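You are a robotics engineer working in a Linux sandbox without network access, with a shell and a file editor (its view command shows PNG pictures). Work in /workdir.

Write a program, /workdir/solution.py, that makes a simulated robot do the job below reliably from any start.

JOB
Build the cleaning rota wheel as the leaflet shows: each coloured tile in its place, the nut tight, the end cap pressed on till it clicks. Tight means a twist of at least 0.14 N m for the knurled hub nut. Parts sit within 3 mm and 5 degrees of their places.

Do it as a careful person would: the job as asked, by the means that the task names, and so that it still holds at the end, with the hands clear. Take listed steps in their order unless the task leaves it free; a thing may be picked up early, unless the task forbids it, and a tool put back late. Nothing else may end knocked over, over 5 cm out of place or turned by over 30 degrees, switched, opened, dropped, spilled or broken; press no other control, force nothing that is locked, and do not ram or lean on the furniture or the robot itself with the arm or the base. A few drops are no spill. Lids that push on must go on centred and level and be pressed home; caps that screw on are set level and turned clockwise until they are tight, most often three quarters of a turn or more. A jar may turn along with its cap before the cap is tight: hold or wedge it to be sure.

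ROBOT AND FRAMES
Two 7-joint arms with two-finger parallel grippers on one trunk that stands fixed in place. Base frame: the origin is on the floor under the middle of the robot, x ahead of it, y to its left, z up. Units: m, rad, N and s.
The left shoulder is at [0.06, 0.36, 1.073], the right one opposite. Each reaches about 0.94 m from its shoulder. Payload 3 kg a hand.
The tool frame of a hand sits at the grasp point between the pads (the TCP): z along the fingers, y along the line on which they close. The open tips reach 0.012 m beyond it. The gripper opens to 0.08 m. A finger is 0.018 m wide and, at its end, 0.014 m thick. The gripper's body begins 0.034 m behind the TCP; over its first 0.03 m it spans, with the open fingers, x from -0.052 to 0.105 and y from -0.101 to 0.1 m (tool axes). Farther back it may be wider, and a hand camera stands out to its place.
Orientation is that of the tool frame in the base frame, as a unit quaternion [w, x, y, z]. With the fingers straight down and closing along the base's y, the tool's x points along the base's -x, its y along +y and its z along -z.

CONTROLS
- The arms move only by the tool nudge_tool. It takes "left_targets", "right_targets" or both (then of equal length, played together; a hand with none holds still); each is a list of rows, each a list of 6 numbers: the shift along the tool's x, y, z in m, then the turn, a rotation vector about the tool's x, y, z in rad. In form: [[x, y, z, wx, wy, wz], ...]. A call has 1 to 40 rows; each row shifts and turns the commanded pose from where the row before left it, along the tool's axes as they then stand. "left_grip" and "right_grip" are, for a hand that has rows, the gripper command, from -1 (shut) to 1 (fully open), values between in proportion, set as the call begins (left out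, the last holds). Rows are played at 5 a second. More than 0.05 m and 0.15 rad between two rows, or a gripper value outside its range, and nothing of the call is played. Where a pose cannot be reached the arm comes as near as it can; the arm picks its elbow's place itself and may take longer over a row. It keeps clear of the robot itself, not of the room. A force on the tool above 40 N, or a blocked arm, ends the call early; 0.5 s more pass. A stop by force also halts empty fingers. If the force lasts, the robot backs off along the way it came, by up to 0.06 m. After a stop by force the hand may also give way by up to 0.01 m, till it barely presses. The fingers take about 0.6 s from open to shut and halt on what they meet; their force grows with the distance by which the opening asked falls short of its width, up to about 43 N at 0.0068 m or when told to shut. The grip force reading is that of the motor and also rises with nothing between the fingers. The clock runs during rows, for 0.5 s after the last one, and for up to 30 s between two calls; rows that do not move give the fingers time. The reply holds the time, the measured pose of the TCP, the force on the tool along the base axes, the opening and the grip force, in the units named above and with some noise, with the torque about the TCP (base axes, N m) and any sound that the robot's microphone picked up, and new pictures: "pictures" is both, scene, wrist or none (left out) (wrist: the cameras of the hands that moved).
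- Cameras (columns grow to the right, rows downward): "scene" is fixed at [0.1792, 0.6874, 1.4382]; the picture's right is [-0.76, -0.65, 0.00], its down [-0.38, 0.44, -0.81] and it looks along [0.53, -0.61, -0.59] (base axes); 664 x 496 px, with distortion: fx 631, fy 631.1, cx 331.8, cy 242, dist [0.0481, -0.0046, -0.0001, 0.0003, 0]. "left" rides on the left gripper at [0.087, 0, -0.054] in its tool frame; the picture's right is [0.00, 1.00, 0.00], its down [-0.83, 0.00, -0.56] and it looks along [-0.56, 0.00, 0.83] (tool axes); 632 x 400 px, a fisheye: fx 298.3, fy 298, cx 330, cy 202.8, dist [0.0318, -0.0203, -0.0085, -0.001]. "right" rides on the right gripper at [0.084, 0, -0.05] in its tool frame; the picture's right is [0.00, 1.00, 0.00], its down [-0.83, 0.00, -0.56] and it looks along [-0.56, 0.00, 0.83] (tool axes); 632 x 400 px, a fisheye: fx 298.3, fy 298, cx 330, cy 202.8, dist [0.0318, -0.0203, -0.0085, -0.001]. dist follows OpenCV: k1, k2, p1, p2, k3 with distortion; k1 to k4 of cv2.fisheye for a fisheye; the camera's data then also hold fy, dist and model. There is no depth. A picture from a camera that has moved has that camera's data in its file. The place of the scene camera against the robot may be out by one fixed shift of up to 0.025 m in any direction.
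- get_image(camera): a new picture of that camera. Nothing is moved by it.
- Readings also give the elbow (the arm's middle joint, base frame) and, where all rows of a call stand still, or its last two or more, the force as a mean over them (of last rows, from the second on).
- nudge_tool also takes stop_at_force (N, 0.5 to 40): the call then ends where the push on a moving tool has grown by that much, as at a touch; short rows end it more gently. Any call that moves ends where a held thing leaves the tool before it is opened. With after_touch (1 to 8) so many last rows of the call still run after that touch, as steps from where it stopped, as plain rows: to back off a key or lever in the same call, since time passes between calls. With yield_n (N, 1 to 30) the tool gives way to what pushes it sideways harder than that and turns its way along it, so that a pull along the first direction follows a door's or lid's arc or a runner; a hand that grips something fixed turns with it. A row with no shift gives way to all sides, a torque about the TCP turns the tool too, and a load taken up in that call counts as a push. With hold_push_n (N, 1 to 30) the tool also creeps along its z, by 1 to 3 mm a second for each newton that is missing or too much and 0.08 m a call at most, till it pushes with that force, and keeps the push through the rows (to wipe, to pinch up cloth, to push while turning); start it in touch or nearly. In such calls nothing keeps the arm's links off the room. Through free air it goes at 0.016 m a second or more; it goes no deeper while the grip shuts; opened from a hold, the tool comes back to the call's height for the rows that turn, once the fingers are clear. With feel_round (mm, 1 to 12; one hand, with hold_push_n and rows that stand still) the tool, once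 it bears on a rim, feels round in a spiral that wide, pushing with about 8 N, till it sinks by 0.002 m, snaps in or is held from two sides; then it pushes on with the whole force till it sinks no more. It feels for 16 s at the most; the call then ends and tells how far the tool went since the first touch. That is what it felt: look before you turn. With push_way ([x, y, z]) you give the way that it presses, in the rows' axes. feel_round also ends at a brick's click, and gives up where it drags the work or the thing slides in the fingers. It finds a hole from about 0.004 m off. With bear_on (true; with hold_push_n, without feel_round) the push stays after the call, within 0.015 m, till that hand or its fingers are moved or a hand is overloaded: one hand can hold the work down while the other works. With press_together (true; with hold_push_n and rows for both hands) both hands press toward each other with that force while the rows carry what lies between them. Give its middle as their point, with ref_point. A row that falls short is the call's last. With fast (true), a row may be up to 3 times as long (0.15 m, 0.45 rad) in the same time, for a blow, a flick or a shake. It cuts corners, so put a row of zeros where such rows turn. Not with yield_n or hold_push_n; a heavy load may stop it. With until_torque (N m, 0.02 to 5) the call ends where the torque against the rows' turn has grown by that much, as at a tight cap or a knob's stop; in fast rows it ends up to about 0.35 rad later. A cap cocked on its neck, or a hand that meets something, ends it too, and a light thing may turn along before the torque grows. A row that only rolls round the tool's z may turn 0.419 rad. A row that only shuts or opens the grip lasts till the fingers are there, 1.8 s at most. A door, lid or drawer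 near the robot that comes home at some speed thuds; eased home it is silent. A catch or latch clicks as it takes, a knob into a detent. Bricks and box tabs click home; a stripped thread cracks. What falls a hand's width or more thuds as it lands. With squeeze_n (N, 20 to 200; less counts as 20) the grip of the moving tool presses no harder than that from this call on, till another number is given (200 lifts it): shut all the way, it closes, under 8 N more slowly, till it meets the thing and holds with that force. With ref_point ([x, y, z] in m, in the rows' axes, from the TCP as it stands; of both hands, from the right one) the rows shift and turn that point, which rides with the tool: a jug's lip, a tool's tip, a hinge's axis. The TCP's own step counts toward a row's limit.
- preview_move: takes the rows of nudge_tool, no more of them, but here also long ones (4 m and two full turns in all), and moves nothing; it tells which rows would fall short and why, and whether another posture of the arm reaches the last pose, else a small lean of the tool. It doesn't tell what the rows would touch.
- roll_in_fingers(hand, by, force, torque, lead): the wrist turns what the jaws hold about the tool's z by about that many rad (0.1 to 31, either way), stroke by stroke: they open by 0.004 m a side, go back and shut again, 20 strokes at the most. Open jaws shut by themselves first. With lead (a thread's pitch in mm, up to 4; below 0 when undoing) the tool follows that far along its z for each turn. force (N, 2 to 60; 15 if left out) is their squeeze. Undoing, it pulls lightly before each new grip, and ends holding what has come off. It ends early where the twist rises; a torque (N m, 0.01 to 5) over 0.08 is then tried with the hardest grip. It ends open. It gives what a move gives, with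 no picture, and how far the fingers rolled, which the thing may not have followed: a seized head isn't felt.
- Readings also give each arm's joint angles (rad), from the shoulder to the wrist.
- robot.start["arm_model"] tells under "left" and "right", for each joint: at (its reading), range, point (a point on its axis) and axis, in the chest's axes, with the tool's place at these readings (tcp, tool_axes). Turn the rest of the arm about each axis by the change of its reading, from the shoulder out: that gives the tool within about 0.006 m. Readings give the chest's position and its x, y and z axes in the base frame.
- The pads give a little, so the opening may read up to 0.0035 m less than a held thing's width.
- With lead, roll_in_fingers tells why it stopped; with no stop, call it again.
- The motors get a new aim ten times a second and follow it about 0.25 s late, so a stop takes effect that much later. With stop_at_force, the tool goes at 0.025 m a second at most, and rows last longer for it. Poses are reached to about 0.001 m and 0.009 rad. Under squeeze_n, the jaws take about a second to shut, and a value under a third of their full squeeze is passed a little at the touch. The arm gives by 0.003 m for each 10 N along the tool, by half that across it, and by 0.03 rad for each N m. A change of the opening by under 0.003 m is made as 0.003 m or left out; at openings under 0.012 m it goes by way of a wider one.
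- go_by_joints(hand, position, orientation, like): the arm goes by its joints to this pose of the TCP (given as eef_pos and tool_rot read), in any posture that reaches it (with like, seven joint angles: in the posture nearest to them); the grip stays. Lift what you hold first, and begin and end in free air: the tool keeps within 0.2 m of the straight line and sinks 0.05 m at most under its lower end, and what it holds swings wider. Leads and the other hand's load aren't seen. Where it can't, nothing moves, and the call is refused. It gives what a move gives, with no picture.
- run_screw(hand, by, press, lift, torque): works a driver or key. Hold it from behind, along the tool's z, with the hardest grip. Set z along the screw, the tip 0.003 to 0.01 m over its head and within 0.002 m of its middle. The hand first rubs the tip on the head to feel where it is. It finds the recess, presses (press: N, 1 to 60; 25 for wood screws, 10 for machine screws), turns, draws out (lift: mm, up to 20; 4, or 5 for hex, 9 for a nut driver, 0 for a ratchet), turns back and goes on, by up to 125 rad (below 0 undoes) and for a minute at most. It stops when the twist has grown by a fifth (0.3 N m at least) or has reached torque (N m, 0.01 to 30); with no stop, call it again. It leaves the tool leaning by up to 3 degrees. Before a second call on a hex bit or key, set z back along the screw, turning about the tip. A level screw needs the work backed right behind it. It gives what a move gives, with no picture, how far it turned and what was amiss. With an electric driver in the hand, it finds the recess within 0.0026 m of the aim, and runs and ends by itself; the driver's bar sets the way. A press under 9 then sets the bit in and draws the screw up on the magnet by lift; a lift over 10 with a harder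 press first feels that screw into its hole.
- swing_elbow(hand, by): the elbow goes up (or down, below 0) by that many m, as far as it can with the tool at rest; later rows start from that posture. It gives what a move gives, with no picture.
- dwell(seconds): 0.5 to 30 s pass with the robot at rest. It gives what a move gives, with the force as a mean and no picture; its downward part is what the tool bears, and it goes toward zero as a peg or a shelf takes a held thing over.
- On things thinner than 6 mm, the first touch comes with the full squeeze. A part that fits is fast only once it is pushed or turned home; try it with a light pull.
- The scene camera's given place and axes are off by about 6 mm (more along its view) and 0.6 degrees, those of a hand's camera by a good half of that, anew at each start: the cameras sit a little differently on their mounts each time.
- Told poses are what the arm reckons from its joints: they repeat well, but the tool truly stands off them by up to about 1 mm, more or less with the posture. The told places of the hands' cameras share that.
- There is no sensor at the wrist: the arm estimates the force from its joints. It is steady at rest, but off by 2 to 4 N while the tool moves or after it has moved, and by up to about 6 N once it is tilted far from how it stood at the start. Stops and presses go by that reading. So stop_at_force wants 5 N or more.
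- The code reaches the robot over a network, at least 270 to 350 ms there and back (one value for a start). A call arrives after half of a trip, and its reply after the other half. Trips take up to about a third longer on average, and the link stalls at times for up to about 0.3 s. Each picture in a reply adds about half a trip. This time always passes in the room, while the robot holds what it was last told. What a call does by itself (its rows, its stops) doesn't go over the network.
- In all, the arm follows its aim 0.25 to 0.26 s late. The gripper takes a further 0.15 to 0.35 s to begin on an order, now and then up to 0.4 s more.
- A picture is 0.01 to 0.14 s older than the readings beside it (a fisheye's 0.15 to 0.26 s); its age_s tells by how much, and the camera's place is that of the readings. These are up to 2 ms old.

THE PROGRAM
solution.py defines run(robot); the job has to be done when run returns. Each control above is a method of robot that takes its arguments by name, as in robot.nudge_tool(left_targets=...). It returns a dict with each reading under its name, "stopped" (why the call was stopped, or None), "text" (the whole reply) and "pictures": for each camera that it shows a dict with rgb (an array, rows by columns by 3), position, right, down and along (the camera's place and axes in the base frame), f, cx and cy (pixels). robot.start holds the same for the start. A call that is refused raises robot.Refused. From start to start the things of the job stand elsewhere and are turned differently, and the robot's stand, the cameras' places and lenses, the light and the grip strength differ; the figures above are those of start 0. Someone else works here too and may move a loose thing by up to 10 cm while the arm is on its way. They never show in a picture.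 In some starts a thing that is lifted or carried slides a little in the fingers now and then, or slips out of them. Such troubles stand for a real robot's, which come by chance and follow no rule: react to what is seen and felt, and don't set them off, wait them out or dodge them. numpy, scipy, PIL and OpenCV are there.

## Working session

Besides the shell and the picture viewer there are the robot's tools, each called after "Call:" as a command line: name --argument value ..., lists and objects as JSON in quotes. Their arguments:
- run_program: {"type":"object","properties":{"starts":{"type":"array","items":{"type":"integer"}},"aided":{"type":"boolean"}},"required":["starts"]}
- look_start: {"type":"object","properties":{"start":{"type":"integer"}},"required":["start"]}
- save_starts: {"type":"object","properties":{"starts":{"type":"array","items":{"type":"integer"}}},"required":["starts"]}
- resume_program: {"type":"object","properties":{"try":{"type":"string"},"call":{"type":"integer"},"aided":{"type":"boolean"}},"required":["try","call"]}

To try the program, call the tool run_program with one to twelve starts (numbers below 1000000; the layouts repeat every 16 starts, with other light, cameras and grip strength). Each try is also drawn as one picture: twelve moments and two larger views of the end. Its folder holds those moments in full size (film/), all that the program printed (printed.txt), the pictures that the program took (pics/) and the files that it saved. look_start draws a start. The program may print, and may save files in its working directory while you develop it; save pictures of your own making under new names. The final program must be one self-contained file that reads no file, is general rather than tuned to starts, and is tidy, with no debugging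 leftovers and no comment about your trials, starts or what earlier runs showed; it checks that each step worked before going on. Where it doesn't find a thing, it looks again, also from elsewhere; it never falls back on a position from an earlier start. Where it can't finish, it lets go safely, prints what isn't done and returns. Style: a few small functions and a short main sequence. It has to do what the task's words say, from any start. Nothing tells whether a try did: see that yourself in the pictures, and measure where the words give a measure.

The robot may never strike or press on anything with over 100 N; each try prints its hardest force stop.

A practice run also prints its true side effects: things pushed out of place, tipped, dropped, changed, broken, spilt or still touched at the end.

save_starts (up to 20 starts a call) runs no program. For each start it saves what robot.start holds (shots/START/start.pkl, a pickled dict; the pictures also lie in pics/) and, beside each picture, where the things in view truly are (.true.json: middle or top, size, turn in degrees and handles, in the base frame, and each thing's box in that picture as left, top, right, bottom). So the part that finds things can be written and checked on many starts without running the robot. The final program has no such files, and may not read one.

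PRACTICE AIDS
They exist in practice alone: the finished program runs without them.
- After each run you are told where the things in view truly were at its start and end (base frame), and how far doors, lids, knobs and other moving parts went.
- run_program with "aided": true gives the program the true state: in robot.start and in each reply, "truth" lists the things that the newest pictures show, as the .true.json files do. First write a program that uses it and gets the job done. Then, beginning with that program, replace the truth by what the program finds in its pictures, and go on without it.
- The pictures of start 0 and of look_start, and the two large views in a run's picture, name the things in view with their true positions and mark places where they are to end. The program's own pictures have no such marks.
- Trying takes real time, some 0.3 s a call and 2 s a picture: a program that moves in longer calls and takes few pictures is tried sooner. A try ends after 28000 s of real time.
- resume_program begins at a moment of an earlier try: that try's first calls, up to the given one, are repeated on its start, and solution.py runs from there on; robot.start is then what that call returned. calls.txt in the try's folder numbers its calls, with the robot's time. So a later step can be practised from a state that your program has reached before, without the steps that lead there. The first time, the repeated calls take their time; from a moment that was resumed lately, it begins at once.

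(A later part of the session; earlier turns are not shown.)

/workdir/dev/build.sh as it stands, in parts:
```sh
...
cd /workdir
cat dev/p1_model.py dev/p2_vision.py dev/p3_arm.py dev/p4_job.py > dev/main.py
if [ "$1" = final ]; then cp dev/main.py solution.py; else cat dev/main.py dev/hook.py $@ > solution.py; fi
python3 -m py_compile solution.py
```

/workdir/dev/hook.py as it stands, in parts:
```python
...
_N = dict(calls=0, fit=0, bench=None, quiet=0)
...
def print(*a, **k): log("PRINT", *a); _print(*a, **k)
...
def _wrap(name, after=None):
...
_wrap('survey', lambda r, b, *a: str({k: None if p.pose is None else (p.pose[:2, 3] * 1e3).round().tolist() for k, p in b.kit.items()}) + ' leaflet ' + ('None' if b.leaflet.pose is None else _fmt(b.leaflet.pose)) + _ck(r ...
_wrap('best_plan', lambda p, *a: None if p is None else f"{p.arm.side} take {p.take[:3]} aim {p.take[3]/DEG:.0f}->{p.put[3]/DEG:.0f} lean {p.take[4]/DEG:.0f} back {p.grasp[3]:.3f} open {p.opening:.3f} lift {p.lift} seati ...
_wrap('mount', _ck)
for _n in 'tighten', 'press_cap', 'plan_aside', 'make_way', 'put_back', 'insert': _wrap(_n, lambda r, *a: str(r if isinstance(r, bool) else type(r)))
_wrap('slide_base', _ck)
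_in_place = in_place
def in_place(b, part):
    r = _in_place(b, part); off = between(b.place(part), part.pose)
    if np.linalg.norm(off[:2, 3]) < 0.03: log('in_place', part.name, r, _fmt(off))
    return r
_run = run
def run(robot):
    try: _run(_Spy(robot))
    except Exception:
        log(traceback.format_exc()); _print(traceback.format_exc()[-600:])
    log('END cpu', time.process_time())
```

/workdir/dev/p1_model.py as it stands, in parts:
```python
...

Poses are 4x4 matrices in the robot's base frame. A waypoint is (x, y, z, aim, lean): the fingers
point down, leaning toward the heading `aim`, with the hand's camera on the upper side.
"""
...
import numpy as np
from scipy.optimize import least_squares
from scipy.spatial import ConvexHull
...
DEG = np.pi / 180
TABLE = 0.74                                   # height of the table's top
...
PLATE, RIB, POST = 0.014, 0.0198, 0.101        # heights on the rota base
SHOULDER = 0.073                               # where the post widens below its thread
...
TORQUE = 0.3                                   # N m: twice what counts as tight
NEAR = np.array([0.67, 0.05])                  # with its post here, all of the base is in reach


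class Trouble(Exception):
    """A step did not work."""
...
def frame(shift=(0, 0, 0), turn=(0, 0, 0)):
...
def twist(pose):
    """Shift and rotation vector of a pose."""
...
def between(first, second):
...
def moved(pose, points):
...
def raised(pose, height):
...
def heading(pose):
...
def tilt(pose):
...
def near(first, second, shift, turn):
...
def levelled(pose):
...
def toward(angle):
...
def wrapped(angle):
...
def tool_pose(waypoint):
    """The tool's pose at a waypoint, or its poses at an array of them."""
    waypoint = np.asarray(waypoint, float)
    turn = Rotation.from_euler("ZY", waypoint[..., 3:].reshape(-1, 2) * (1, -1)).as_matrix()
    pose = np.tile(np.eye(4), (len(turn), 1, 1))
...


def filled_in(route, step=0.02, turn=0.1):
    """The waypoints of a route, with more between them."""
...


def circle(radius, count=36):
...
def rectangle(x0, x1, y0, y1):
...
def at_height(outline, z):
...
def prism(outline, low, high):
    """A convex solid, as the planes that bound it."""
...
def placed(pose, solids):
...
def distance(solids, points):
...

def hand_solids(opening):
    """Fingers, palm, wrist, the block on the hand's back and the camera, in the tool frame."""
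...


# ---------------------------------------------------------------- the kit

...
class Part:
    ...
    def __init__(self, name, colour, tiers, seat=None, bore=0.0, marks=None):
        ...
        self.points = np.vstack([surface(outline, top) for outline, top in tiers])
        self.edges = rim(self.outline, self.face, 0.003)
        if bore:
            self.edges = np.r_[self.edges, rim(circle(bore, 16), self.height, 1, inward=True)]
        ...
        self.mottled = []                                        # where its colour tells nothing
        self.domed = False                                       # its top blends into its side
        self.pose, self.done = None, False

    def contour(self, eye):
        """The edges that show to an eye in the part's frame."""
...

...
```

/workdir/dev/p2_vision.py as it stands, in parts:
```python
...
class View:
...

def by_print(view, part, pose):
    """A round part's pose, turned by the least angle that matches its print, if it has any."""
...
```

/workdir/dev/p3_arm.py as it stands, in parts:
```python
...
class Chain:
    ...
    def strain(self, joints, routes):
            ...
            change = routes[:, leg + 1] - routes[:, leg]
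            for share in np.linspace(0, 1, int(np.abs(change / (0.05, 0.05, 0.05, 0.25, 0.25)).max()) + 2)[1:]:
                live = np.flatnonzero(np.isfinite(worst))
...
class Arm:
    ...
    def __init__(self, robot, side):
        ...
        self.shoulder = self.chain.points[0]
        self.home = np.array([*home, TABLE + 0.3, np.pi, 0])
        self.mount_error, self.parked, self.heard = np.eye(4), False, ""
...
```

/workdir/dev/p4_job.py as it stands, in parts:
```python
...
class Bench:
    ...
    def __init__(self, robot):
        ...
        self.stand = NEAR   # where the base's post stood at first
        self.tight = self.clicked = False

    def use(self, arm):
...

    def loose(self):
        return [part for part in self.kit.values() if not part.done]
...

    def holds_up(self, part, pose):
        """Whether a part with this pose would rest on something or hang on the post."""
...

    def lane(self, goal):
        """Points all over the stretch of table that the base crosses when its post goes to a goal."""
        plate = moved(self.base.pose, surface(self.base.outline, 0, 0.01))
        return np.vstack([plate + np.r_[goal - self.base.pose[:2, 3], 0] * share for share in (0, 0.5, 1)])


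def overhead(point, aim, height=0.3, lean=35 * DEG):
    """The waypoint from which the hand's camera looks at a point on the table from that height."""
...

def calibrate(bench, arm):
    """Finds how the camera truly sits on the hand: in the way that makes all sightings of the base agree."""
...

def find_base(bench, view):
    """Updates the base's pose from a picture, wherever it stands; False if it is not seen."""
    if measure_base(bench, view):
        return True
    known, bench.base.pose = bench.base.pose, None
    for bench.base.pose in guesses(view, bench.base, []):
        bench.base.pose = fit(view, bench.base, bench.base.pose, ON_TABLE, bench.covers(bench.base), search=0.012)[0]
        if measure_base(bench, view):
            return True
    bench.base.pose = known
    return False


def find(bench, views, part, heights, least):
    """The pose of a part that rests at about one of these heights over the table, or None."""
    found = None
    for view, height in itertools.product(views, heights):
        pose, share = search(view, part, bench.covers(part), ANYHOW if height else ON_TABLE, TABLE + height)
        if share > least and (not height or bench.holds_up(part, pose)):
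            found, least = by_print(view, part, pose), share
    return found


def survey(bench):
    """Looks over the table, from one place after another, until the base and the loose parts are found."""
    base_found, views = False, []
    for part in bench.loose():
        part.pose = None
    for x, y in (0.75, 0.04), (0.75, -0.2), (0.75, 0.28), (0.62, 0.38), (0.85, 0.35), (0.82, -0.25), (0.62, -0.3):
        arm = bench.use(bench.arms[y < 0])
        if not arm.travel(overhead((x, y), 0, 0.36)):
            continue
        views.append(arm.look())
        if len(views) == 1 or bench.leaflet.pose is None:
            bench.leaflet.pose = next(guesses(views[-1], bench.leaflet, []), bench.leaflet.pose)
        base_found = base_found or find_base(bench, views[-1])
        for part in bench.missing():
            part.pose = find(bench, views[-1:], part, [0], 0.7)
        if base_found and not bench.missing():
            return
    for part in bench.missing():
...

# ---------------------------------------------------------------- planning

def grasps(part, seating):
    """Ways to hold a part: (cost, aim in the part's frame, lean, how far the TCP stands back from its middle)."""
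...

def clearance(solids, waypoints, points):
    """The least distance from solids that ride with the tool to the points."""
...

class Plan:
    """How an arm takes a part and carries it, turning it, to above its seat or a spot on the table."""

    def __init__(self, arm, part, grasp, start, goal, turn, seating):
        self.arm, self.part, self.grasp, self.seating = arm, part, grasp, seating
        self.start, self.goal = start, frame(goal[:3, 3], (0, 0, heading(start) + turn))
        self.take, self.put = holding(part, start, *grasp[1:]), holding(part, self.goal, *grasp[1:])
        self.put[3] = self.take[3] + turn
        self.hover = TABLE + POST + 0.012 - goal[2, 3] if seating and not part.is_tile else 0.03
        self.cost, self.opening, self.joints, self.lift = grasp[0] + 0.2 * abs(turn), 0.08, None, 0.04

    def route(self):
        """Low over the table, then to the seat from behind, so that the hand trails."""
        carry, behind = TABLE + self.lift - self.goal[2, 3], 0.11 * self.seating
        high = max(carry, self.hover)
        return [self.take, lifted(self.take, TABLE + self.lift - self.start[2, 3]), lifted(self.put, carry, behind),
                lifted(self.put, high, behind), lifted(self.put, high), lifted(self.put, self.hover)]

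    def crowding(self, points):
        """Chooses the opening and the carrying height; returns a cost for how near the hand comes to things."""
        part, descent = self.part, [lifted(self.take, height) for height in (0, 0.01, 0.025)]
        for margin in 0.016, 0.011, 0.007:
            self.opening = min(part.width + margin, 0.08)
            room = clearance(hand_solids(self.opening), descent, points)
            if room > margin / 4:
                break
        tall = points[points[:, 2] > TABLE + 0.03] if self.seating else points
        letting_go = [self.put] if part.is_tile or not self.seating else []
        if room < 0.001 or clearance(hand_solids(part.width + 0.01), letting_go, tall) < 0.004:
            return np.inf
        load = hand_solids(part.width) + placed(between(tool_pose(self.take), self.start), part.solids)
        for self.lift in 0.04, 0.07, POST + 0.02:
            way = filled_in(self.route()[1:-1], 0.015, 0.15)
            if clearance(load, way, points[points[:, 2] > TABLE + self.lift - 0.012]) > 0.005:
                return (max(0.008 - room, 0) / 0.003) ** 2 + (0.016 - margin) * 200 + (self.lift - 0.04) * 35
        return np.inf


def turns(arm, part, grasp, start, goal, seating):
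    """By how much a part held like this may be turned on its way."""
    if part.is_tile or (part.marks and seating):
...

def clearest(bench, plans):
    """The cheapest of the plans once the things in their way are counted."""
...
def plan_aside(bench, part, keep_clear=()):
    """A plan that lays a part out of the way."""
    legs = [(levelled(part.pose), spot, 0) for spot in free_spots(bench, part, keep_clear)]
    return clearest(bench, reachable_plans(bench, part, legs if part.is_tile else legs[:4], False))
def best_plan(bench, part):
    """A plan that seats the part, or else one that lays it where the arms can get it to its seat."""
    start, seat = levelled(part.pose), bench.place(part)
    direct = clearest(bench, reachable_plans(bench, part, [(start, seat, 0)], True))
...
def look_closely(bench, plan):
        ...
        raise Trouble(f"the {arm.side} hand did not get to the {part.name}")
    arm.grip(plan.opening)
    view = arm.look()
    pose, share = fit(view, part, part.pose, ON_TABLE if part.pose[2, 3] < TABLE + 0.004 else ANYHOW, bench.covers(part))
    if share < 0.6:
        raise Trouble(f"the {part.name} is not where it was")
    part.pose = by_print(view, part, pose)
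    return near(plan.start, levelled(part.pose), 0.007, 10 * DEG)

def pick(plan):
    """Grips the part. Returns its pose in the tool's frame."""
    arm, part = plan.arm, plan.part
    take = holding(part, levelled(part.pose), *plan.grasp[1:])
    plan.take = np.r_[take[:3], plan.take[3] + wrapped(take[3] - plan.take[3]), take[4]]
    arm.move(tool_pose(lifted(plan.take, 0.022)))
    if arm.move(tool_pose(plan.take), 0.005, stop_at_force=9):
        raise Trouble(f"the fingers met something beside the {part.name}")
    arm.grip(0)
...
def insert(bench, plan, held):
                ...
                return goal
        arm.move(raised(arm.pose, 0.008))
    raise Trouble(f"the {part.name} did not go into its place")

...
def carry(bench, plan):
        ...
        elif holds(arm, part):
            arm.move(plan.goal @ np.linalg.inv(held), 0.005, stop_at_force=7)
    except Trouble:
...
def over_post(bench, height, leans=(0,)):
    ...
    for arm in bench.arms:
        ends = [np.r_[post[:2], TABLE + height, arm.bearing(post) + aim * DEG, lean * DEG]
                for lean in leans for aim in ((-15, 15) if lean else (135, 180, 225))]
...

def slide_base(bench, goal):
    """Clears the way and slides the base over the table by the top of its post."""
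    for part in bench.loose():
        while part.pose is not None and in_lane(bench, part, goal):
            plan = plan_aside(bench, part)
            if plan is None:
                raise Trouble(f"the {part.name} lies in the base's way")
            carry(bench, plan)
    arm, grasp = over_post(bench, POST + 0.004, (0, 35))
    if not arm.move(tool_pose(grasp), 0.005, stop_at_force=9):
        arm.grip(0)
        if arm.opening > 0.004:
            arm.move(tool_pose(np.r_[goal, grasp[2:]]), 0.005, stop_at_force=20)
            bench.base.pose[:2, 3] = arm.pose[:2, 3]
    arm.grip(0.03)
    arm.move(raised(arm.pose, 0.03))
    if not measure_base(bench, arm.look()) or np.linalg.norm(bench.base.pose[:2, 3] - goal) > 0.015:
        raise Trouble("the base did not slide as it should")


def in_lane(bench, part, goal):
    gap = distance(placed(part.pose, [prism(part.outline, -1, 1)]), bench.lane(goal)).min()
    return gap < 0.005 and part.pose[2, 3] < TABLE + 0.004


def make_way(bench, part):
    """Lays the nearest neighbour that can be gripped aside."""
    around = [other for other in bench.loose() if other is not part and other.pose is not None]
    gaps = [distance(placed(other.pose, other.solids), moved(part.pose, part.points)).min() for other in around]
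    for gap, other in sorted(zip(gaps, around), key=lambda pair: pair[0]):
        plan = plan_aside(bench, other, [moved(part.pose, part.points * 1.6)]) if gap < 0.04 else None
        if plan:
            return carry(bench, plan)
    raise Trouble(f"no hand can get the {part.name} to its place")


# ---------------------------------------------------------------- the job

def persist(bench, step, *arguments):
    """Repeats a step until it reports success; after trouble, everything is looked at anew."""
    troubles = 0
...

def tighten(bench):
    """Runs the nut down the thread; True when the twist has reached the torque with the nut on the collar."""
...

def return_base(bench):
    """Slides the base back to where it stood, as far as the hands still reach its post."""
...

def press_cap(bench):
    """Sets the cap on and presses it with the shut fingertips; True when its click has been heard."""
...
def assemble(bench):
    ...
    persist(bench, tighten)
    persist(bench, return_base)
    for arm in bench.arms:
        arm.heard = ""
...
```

```bash
cd /workdir; mkdir -p dev/old && cp dev/p[1-4]_*.py dev/old/; python3 - <<'E'
def sub(path, old, new):
    s=open(path).read(); assert s.count(old)==1,(path,old,s.count(old)); open(path,'w').write(s.replace(old,new))
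def cut(path, a, b, new):
    s=open(path).read(); i=s.index(a); k=s.index(b,i) if b else len(s); open(path,'w').write(s[:i]+new+s[k:])
m,v,a,j='dev/p1_model.py','dev/p2_vision.py','dev/p3_arm.py','dev/p4_job.py'
sub(m,'''A waypoint is (x, y, z, aim, lean): the fingers
point down, leaning toward the heading `aim`, with the hand's camera on the upper side.''','''A waypoint is (x, y, z, aim, lean, roll): the
fingers point down, leaning toward the heading `aim`, with the hand's camera on the upper side.''')
sub(m,"from scipy.optimize import least_squares","from scipy.optimize import differential_evolution, least_squares")
sub(m,'''Rotation.from_euler("ZY", waypoint[..., 3:].reshape(-1, 2) * (1, -1)).as_matrix()''','''Rotation.from_euler("ZYX", waypoint[..., 3:].reshape(-1, 3) * (1, -1, 1)).as_matrix()''')
sub(m,'''def filled_in(''','''def as_waypoint(pose):
    return np.r_[pose[:3, 3], Rotation.from_matrix(pose[:3, :3] * (1, -1, -1)).as_euler("ZYX") * (1, -1, 1)]


def filled_in(''')
cut(m,'def hand_solids','# ---------------------------------------------------------------- the kit','''def hand_shapes(opening):
    """Palm, wrist, the block on the hand's back, fingers and camera, as prisms in the tool frame."""
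    half = opening / 2
    shapes = [(rectangle(-0.021, 0.021, -0.101, 0.101), -0.06, -0.034),
              (rectangle(-0.030, 0.030, -0.104, 0.104), -0.12, -0.06),
              (circle(0.06, 8), -0.2, -0.105),
              (rectangle(-0.052, 0, -0.018, 0.018), -0.08, -0.045)]
    for side in (-1, 1):
        shapes += [(rectangle(-0.009, 0.009, side * half, side * (half + 0.014)), -0.034, 0.012),
                   (rectangle(-0.011, 0.011, side * half, side * (half + 0.026)), -0.034, -0.012)]
    return shapes + [(rectangle(0, 0.07, -0.008, 0.008), -0.096, -0.07),
                     (rectangle(0.068, 0.106, -0.017, 0.017), -0.085, -0.046)]


def hand_solids(opening):
    return [prism(*shape) for shape in hand_shapes(opening)]


def hand_bottom(waypoint, opening):
    """The height of the hand's lowest corner."""
    corners = np.vstack([at_height(outline, end) for outline, _, end in hand_shapes(opening)])
    return moved(tool_pose(waypoint), corners)[:, 2].min()


''')
sub(m,'''        self.edges = rim(self.outline, self.face, 0.003)
''','''        self.corners = np.vstack([at_height(outline, z) for outline, top in tiers for z in (0, top)])
        self.edges = rim(self.outline, self.face, 0.003)
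''')
sub(m,'''        self.domed = False                                       # its top blends into its side
''','''        self.domed = False                                       # closed on top, which blends into its side
''')
sub(m,'''    def contour(self, eye):''','''    def middle(self, pose):
        return moved(pose, (0, 0, self.height / 2))

    def pose_about(self, middle, turn):
        return frame(middle, turn) @ frame((0, 0, -self.height / 2))

    def contour(self, eye):''')

sub(v,'''def by_print(''','''class Silhouette:
    """Where a picture has a part's colour, as seen on a level patch round a point."""

    def __init__(self, view, part, point, solids):
        self.part, self.eye, self.step = part, view.camera[:3, 3], (part.radius + 0.025) / 70
        x, y = np.mgrid[-70:71, -70:71] * self.step
        self.patch = np.dstack([x, y, np.full_like(x, 0.003)]) + point
        self.shown = view.shows(self.patch.reshape(-1, 3), solids).reshape(x.shape)
        self.alike = likeness(view, self.patch, part.colour) * self.shown

    def drawn(self, points):
        """The cells of the patch that the hull of the points covers."""
        rays, origin = points - self.eye, self.patch[0, 0]
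        cells = (self.eye + rays * (origin[2] - self.eye[2]) / rays[:, 2:] - origin)[:, 1::-1] / self.step
        hull = cv2.convexHull((cells * 16).astype(np.int32))
        return cv2.fillConvexPoly(np.zeros(self.shown.shape, np.uint8), hull, 1, shift=4) > 0

    def match(self, pose):
        """How well the part in this pose would cover that colour, from 0 to 1."""
        covered = self.drawn(moved(pose, self.part.corners)) & self.shown
        if self.part.domed and (self.eye - pose[:3, 3]) @ pose[:3, 2] < 0:
            covered &= ~self.drawn(moved(pose, self.part.corners[:36] * 0.42))
        both = self.alike[covered].sum()
        return both / (np.count_nonzero(covered) + self.alike.sum() - both + 50)


def rough_pose(views, part, solids):
    """The level pose, at any height, that agrees best with the part's colour in all pictures; None if none does."""
    best, least = None, 0.15
    for view, height in itertools.product(views, (0, 0.016, 0.034, 0.055, SHOULDER, 0.093)):
        for pose in guesses(view, part, solids, TABLE + height):
            match = np.mean([Silhouette(other, part, part.middle(pose), solids).match(pose) for other in views])
            if match > least:
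                best, least = pose, match
    return best


def free_pose(views, part, rough, solids):
    """The pose near a rough one, tilted in any way, that agrees best with the part's colour in all pictures."""
    def pose_at(values):
        turn = frame(turn=(*values[3:5], 0)) @ frame(turn=(0, 0, heading(rough) + values[5] * part.is_tile))
        return part.pose_about(part.middle(rough) + values[:3], twist(turn)[3:])

    silhouettes = [Silhouette(view, part, part.middle(rough), solids) for view in views]
    tipped = np.pi if part.domed else 0.6 if part.radius > 0.05 else 1.7
    bounds = [(-most, most) for most in (0.012, 0.012, 0.016, tipped, tipped, 0.3)]
    result = differential_evolution(lambda values: -np.mean([each.match(pose_at(values)) for each in silhouettes]),
                                    bounds, maxiter=50, tol=0.002, polish=False, seed=0)
    return pose_at(result.x), -result.fun


def by_print(''')

sub(a,"(0.05, 0.05, 0.05, 0.25, 0.25)","np.repeat((0.05, 0.25), 3)")
sub(a,"TABLE + 0.3, np.pi, 0])","TABLE + 0.3, np.pi, 0, 0])")

cut(j,'    def holds_up(','    def lane(','')
sub(j,"for share in (0, 0.5, 1)])","for share in (0.4, 1)])")
cut(j,'def overhead(','def calibrate(','''def overhead(point, aim, height, lean=35 * DEG):
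    """The waypoint from which the hand's camera, at that height, looks at a point on the table."""
    axes = tool_pose([0, 0, 0, aim, lean, 0])[:3, :3]
    sight = axes @ (-0.56, 0, 0.83)
    return np.r_[(point[0], point[1], TABLE) + sight * height / sight[2] - axes @ (0.086, 0, -0.052), aim, lean, 0]


def sides(arm, point):
    """The aims and leans with which an arm looks at a point from different sides."""
    across = -90 * DEG * np.sign(arm.shoulder[1])
    return (np.pi, 0), (across, 0), (across, 30 * DEG), (arm.bearing(point), 40 * DEG), (-across, 0)


def sight_base(bench, arm):
    """Pictures of the base from several sides, each with the base's pose in the camera's frame."""
    base, sightings = bench.base, []
    for x, y in (0.56, 0.05), (0.6, 0.15), (0.6, -0.05), (0.52, 0.05):
        if arm.travel(np.array([x, y, TABLE + 0.27, np.pi, 0, 0])):
            found, share = search(arm.look(), base, [], ANYHOW)
            if share > 0.55:
                break
    else:
        raise Trouble("the rota base was not found")
    post = found[:3, 3]
    for (aim, lean), back in zip(sides(arm, post), (0, 0.04, 0.02, 0, 0.06)):
        if arm.travel(overhead(post - back * toward(arm.bearing(post)), aim, 0.23, lean)):
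            view = arm.look()
            pose, share = fit(view, base, found, ANYHOW, search=0.012)
            if share < 0.55:
                pose, share = search(view, base, [], ANYHOW)
            if share > 0.55:
                sightings.append((view, between(view.camera, pose)))
    return sightings


''')
cut(j,'def find_base(','# ---------------------------------------------------------------- planning','''def find_base(bench, view):
    """Updates the base's pose from a picture, wherever it stands; False if it is not seen."""
    if measure_base(bench, view):
        return True
    known, bench.base.pose = bench.base.pose, None
    for bench.base.pose in itertools.chain([known], guesses(view, bench.base, [])):
        bench.base.pose = fit(view, bench.base, bench.base.pose, ON_TABLE, bench.covers(bench.base), search=0.012)[0]
        if measure_base(bench, view):
            return True
    bench.base.pose = known
    return False


def examine(bench, part):
    """Looks at a part from several sides to learn how it lies: it may lean on something or have tipped over."""
    middle, solids, views = part.middle(part.pose), bench.covers(part), []
    for arm in sorted(bench.arms, key=lambda arm: arm.span(part.pose)):
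        for aim, lean in sides(arm, middle) * (len(views) < 3):
            waypoint = lifted(overhead(middle, aim, 0.22, lean), middle[2] - TABLE)
            if clearance(hand_solids(0.08), [waypoint], bench.obstacles(part)) > 0.012 and bench.use(arm).travel(waypoint):
                views.append(arm.look())
    pose, match = free_pose(views, part, part.pose, solids) if views else (part.pose, 0)
    for start in part.pose_about(part.middle(pose), (0, 0, heading(part.pose))), part.pose:
        fits = sorted([(*fit(view, part, start, ANYHOW, solids), view) for view in views], key=lambda each: -each[1])
        if len(fits) > 1 and fits[1][1] > 0.7 and near(fits[0][0], fits[1][0], 0.005, 6 * DEG):
            if not part.domed or tilt(pose) < 50 * DEG:
                return by_print(fits[0][2], part, fits[0][0])
    return pose if match > 0.3 else None


def survey(bench, doubtful=None):
    """Looks over the table, from one place after another, until the base and the loose parts are found."""
    base_found, views = False, []
    for part in bench.loose():
        part.pose = None
    for x, y in (0.75, 0.04), (0.75, -0.2), (0.75, 0.28), (0.62, 0.38), (0.85, 0.35), (0.82, -0.25), (0.62, -0.3):
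        arm = bench.use(bench.arms[y < 0])
        if not arm.travel(overhead((x, y), 0, 0.36)):
            continue
        views.append(arm.look())
        if len(views) == 1 or bench.leaflet.pose is None:
            bench.leaflet.pose = next(guesses(views[-1], bench.leaflet, []), bench.leaflet.pose)
        base_found = base_found or find_base(bench, views[-1])
        for part in bench.missing():
            pose, share = search(views[-1], part, bench.covers(part))
            part.pose = by_print(views[-1], part, pose) if share > 0.7 else None
        if base_found and not bench.missing():
            break
    for part in bench.loose():
        if part.pose is None or part is doubtful:
            part.pose = rough_pose(views, part, bench.covers(part)) if part.pose is None else part.pose
            part.pose = None if part.pose is None else examine(bench, part)


''')
cut(j,'def grasps(','def clearance(','''def is_level(pose):
    return tilt(pose) < 5 * DEG


def lying(part):
    """The pose in which a part is taken to lie: tilted no more than one move of the hand can put right."""
    if is_level(part.pose):
        return levelled(part.pose)
    hinge = np.cross(part.pose[:3, 2], (0, 0, 1))
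    excess = frame(turn=hinge / np.linalg.norm(hinge) * max(tilt(part.pose) - 70 * DEG, 0))
    return part.pose_about(part.middle(part.pose), twist(excess @ part.pose)[3:])


def grasps(part, seating):
    """Ways to hold a part: (cost, aim and lean in the part's frame, how far the TCP stands back from its middle)."""
    if part.is_tile:
        stances = ((30, 0.016), (25, 0.016), (20, 0.022), (35, 0.01)) if seating else \\
            ((15, 0), (0, 0), (30, 0.004), (15, 0.022), (0, -0.022))
        return [(rank * 0.4, side * 90 * DEG, lean * DEG, back)
                for side in (-1, 1) for rank, (lean, back) in enumerate(stances)]
    leans, shifts = ((40, 35, 45) if seating else (30, 15, 40, 48)), [0]
    if not is_level(part.pose):
        leans, shifts = (15, 30, 0, 40, 48, -12, -22), (0, -0.005, 0.005)
    return [(rank * 0.5 + abs(shift) * 200, aim * DEG, lean * DEG, 0.007 * np.sin(lean * DEG) + shift)
            for aim in range(0, 360, 15) for rank, lean in enumerate(leans) for shift in shifts]


def holding(part, pose, aim, lean, back):
    """The waypoint at which the fingers hold a part that has this pose."""
    clear = 0.0075 if part.is_tile else part.height - part.grip_depth + 0.002
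    tips = 0.012 * np.cos(lean) + 0.009 * abs(np.sin(lean))
    return as_waypoint(pose @ tool_pose(np.r_[(0, 0, clear + tips) - back * toward(aim), aim, lean, 0]))


def lifted(waypoint, height, back=0.0):
    return waypoint + np.r_[-back * toward(waypoint[3])[:2], height, 0, 0, 0]


''')
cut(j,'class Plan:','def clearest(','''class Plan:
    """How an arm takes a part and carries it, turning it, to above its seat or a spot on the table."""

    def __init__(self, arm, part, grasp, start, goal, turn, seating):
        self.arm, self.part, self.grasp, self.seating = arm, part, grasp, seating
        self.start, self.take = start, holding(part, start, *grasp[1:])
        self.goal = frame(goal[:3, 3], (0, 0, self.take[3] + turn - grasp[1]))
        self.put = holding(part, self.goal, *grasp[1:])
        self.put[3] = self.take[3] + turn
        self.hover = TABLE + POST + 0.012 - goal[2, 3] if seating and not part.is_tile else 0.03
        self.cost, self.opening, self.joints, self.lift = grasp[0] + 0.2 * abs(turn), 0.08, None, 0.04

    def route(self):
        """Low over the table, then to the seat from behind, so that the hand trails."""
        carry, behind = TABLE + self.lift - self.goal[2, 3], 0.11 * self.seating
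        rise, high = max(TABLE + self.lift - self.start[2, 3], 0.03), max(carry, self.hover)
        return [self.take, lifted(self.take, rise), lifted(self.put, carry, behind),
                lifted(self.put, high, behind), lifted(self.put, high), lifted(self.put, self.hover)]

    def crowding(self, points):
        """Chooses the opening and the carrying height; returns a cost for how near the hand comes to things."""
        part, descent = self.part, [lifted(self.take, height) for height in (0, 0.01, 0.025)]
        beside = points[points[:, 2] > hand_bottom(self.take, part.width) - 0.0005]
        for margin in 0.016, 0.011, 0.007:
            self.opening = min(part.width + margin, 0.08)
            room = clearance(hand_solids(self.opening), descent, beside)
            if room > margin / 4:
                break
        tall = points[points[:, 2] > TABLE + 0.03] if self.seating else points
        letting_go = [self.put] if part.is_tile or not self.seating else []
        if room < 0.001 or clearance(hand_solids(part.width + 0.01), letting_go, tall) < 0.004:
            return np.inf
        load = hand_solids(part.width) + placed(between(tool_pose(self.take), self.start), part.solids)
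        for self.lift in 0.04, 0.07, POST + 0.02:
            way = filled_in(self.route()[1:-1], 0.015, 0.15)
            if clearance(load, way, points[points[:, 2] > TABLE + self.lift - 0.012]) > 0.005:
                return (max(0.008 - room, 0) / 0.003) ** 2 + (0.016 - margin) * 200 + (self.lift - 0.04) * 35
        return np.inf


def turns(arm, part, grasp, start, goal, seating):
    """By how much the hand may turn on its way with a part that it holds like this."""
    take = holding(part, start, *grasp[1:])
    if abs(take[5]) > 25 * DEG or (not is_level(start) and hand_bottom(take, part.width + 0.016) < TABLE + 0.001):
        return []
    if part.is_tile or (part.marks and seating):
        turn = wrapped(heading(goal) + grasp[1] - take[3])
        return [turn, turn - np.sign(turn) * 2 * np.pi][:1 + (abs(turn) > 150 * DEG)]
    if not is_level(start):
        return [0, wrapped(arm.bearing(goal[:3, 3]) - take[3])]
    if abs(wrapped(take[3] - arm.bearing(start[:3, 3]))) > 100 * DEG:
        return []
    return [0] if part.marks else [wrapped(arm.bearing(goal[:3, 3]) + off * DEG - take[3]) for off in (-35, 0, 35)]


def reachable_plans(bench, part, legs, seating):
    """The plans for legs (start, goal, cost) that an arm can follow, cheapest first."""
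    found = []
    for arm in bench.arms:
        plans = [(Plan(arm, part, grasp, start, goal, turn, seating), cost)
                 for start, goal, cost in legs if max(arm.span(start), arm.span(goal)) < 0.93
                 for grasp in grasps(part, seating) for turn in turns(arm, part, grasp, start, goal, seating)]
        routes = [[lifted(plan.take, 0.15), *plan.route(), plan.put] for plan, _ in plans]
        for (plan, cost), joints, strain in zip(plans, *arm.chain.rate(routes)):
            plan.joints, plan.cost = joints, plan.cost + cost + strain
            found.append(plan)
    return sorted((plan for plan in found if np.isfinite(plan.cost)), key=lambda plan: plan.cost)


''')
sub(j,"legs = [(levelled(part.pose), spot, 0) for spot","legs = [(lying(part), spot, 0) for spot")
sub(j,"start, seat = levelled(part.pose), bench.place(part)","start, seat = lying(part), bench.place(part)")
sub(j,'''    arm.grip(plan.opening)
    view = arm.look()
''','''    arm.grip(plan.opening)
    if not is_level(part.pose):
        return True
    view = arm.look()
''')
sub(j,"return near(plan.start, levelled(part.pose), 0.007, 10 * DEG)","return is_level(part.pose) and near(plan.start, part.pose, 0.007, 10 * DEG)")
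sub(j,'''    take = holding(part, levelled(part.pose), *plan.grasp[1:])
    plan.take = np.r_[take[:3], plan.take[3] + wrapped(take[3] - plan.take[3]), take[4]]
    arm.move(tool_pose(lifted(plan.take, 0.022)))
    if arm.move(tool_pose(plan.take), 0.005, stop_at_force=9):
''','''    take = holding(part, lying(part), *plan.grasp[1:])
    plan.take = np.r_[take[:3], plan.take[3] + wrapped(take[3] - plan.take[3]), take[4:]]
    arm.move(tool_pose(lifted(take, 0.022)))
    if arm.move(tool_pose(take), 0.005, stop_at_force=9) and arm.pose[2, 3] > take[2] + 0.004:
''')
sub(j,"        arm.move(raised(arm.pose, 0.008))\n    raise Trouble(f\"the {part.name} did not go","        arm.move(raised(arm.pose, 0.012 + 0.013 * part.is_tile))\n    raise Trouble(f\"the {part.name} did not go")
sub(j,"arm.move(plan.goal @ np.linalg.inv(held), 0.005, stop_at_force=7)","arm.move(tool_pose(plan.put), 0.005, stop_at_force=7)")
sub(j,"arm.bearing(post) + aim * DEG, lean * DEG]","arm.bearing(post) + aim * DEG, lean * DEG, 0]")
cut(j,'def slide_base(','def tighten(','''def slide_base(bench, goal):
    """Slides the base over the table by the top of its post."""
    arm, grasp = over_post(bench, POST + 0.004, (0, 35))
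    if not arm.move(tool_pose(grasp), 0.005, stop_at_force=9):
        arm.grip(0)
        if arm.opening > 0.004:
            arm.move(tool_pose(np.r_[goal, grasp[2:]]), 0.005, stop_at_force=25)
            bench.base.pose[:2, 3] = arm.pose[:2, 3]
    arm.grip(0.03)
    arm.move(raised(arm.pose, 0.03))
    if not find_base(bench, arm.look()):
        raise Trouble("the base did not slide as it should")


def in_lane(bench, goal):
    """The loose parts that the base would run into on its way to a goal."""
    lane = bench.lane(goal)
    return [part for part in bench.loose() if part.pose is not None
            and distance(placed(part.pose, [prism(part.outline, -0.02, part.height)]), lane).min() < 0.005]


def make_way(bench, part):
    """Makes room round a part: lays a neighbour aside, or slides the base off."""
    around = [other for other in (bench.base, *bench.loose()) if other is not part and other.pose is not None]
    gaps = [distance(placed(other.pose, other.solids), moved(part.pose, part.points)).min() for other in around]
    for gap, other in sorted(zip(gaps, around), key=lambda pair: pair[0]):
        if gap < 0.04 and other is bench.base:
            away = other.pose[:2, 3] - part.pose[:2, 3]
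            goal = other.pose[:2, 3] + 0.045 * away / np.linalg.norm(away)
            if goal[0] < FARTHEST and not [each for each in in_lane(bench, goal) if each is not part]:
                return slide_base(bench, goal)
        elif gap < 0.04:
            plan = plan_aside(bench, other, [moved(part.pose, part.points * 1.6)])
            if plan:
                return carry(bench, plan)
    raise Trouble(f"no hand can get at the {part.name}")


def set_aside(bench, part):
    """Lays a part flat on a free spot, or makes room to do so."""
    plan = plan_aside(bench, part)
    if plan:
        carry(bench, plan)
    else:
        make_way(bench, part)


# ---------------------------------------------------------------- the job

def persist(bench, step, *arguments):
    """Repeats a step until it reports success; after trouble, everything is looked at anew."""
    troubles = 0
    for _ in range(25):
        try:
            if step(bench, *arguments):
                return
        except Trouble as trouble:
            troubles += 1
            if troubles > 7:
                raise
            print(f"{trouble}; looking again")
            survey(bench, bench.handled)
    raise Trouble("the work makes no headway")


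def move_base(bench, goal):
    """One move toward having the base's post at a goal; True when it is there."""
    if not bench.stands_at(goal):
        blocking = in_lane(bench, goal)
        if blocking:
            set_aside(bench, blocking[0])
        else:
            slide_base(bench, goal)
    return bench.stands_at(goal)


def mount(bench, part):
    """One move toward having the part in its place; True when it is there."""
    if part.pose is None:
        raise Trouble(f"the {part.name} is not to be seen")
    if not in_place(bench, part):
        plan = best_plan(bench, part) if is_level(part.pose) else None
        if plan and (plan.cost < 6 or bench.stands_at(NEAR)):
            carry(bench, plan)
        elif bench.stands_at(NEAR) or not is_level(part.pose) or part.pose[2, 3] > TABLE + 0.005:
            set_aside(bench, part)
        else:
            move_base(bench, NEAR)
    part.done = in_place(bench, part)
    return part.done


''')
cut(j,'def return_base(','def press_cap(','')
sub(j,"    persist(bench, return_base)\n","    persist(bench, move_base, np.minimum(bench.stand, (FARTHEST, 1)))\n")
sub(j,'''    def loose(self):''','''    def stands_at(self, goal):
        return np.linalg.norm(self.base.pose[:2, 3] - goal) < 0.02

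    def loose(self):''')
sub(j,'''        self.tight = self.clicked = False
''','''        self.handled = None   # the part that a hand went for last
        self.tight = self.clicked = False
''')
sub(j,'''    arm, part = plan.arm, plan.part
    if not look_closely(bench, plan):''','''    arm, part, bench.handled = plan.arm, plan.part, plan.part
    if not look_closely(bench, plan):''')
sub(m,"NEAR = np.array([0.67, 0.05])                  # with its post here, all of the base is in reach\n","NEAR = np.array([0.67, 0.05])                  # with its post here, all of the base is in reach\nFARTHEST = 0.755                               # up to this x the hands reach the post from above\n")
h='dev/hook.py'
sub(h,"_wrap('slide_base', _ck)\n",'''_wrap('slide_base', _ck)
def _truth(part):
    w = {"hub nut": "nut"}.get(part.name, part.name.split()[0])
    return [(t['centre'], t['tilt'], t['yaw']) for t in _N.get('truth') or [] if w in t['name']]
def _pp(part, p): return 'None' if p is None else f"middle {part.middle(p)*1e3} tilt {tilt(p)/DEG:.0f} toward {np.arctan2(p[1,2],p[0,2])/DEG:.0f} h {heading(p)/DEG:.0f} TRUE {_truth(part)}"
def _dump(kind, views, part, solids, rough=None):
    pickle.dump(dict(views=[dict(picture=v.picture, tool=v.tool, opening=0.05, err=v.arm.mount_error) for v in views], name=part.name, solids=solids, rough=rough, truth=_N.get('truth')), open(f"{kind}{_N['calls']:04d}.pkl", "wb"))
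_wrap('rough_pose', lambda r, views, part, solids: (_dump('rough', views, part, solids), _pp(part, r))[1])
_wrap('free_pose', lambda r, views, part, rough, solids: (_dump('free', views, part, solids, rough), _pp(part, r[0]) + f" match {r[1]:.2f} views {len(views)}")[1])
_wrap('examine', lambda r, b, part: _pp(part, r))
''')
sub(h,"_wrap('best_plan', lambda p, *a:","for _n in 'best_plan', 'plan_aside': _wrap(_n, lambda p, *a:")
sub(h,"lean {p.take[4]/DEG:.0f} back","lean {p.take[4]/DEG:.0f}->{p.put[4]/DEG:.0f} roll {p.take[5]/DEG:.0f} back")
sub(h,"'tighten', 'press_cap', 'plan_aside', 'make_way'","'tighten', 'press_cap', 'make_way'")
E
dev/build.sh; cat dev/t_plan.py; ls runs/016_start7/state3*
```

```text
import sys,pickle,json,time,types
exec(open('dev/main.py').read())
np.set_printoptions(precision=2,suppress=True,linewidth=200)
NAME=dict(room='wheel',week='disc',brass='collar',knurled='nut',end='cap',rota='base')
def world(i):
    st=pickle.load(open(f'shots/{i}/start.pkl','rb'))
    T={NAME.get(t['name'].split()[0],t['name'].split()[0]):t for t in json.load(open(f'shots/{i}/pics/000_scene.true.json'))['things']}
    b=Bench(types.SimpleNamespace(start=st))
    b.base.pose=frame((*T['base']['centre'][:2],TABLE),(0,0,(T['base']['yaw']+90)*DEG))@frame((0.012,0,0))
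    b.stand=b.base.pose[:2,3].copy()
    for k,p in b.kit.items(): p.pose=frame((*T[k]['centre'][:2],TABLE),(0,0,(T[k]['yaw']+(-90 if p.is_tile else 90))*DEG))
    b.leaflet.pose=next(guesses(View(st['pictures']['left'],b.arms[0]),b.leaflet,[]),None)
    return b
if __name__=='__main__':
  for i in map(int,sys.argv[1:]):
    b=world(i); line=f'{i}: '; t0=time.time()
    for k,p in b.kit.items():
        if k=='orange' and b.base.pose[0,3]>0.68: b.base.pose[0,3]=0.67
        if k=='cap': b.base.pose[0,3]=b.stand[0]
        line+=f'\n   {k}:' if k in('purple','spacer','collar') else f' | {k}:'
        for n in range(3):
            pl=best_plan(b,p)
            line+=('NONE' if pl is None else f" {pl.arm.side[0]} {wrapped(pl.take[3])/DEG:.0f}>{(wrapped(pl.take[3])+pl.put[3]-pl.take[3])/DEG:.0f} l{pl.take[4]/DEG:.0f} o{(pl.opening-p.width)*1e3:.0f} h{pl.lift*1e3:.0f} c{pl.cost:.1f}")
            if pl is None or pl.seating: break
            p.pose=pl.goal; line+=f' @{pl.goal[:2,3]}'
        p.done=True
    print(line,'%.0fs'%(time.time()-t0),flush=True)
runs/016_start7/state316.pkl
runs/016_start7/state333.pkl
runs/016_start7/state364.pkl
runs/016_start7/state387.pkl
```

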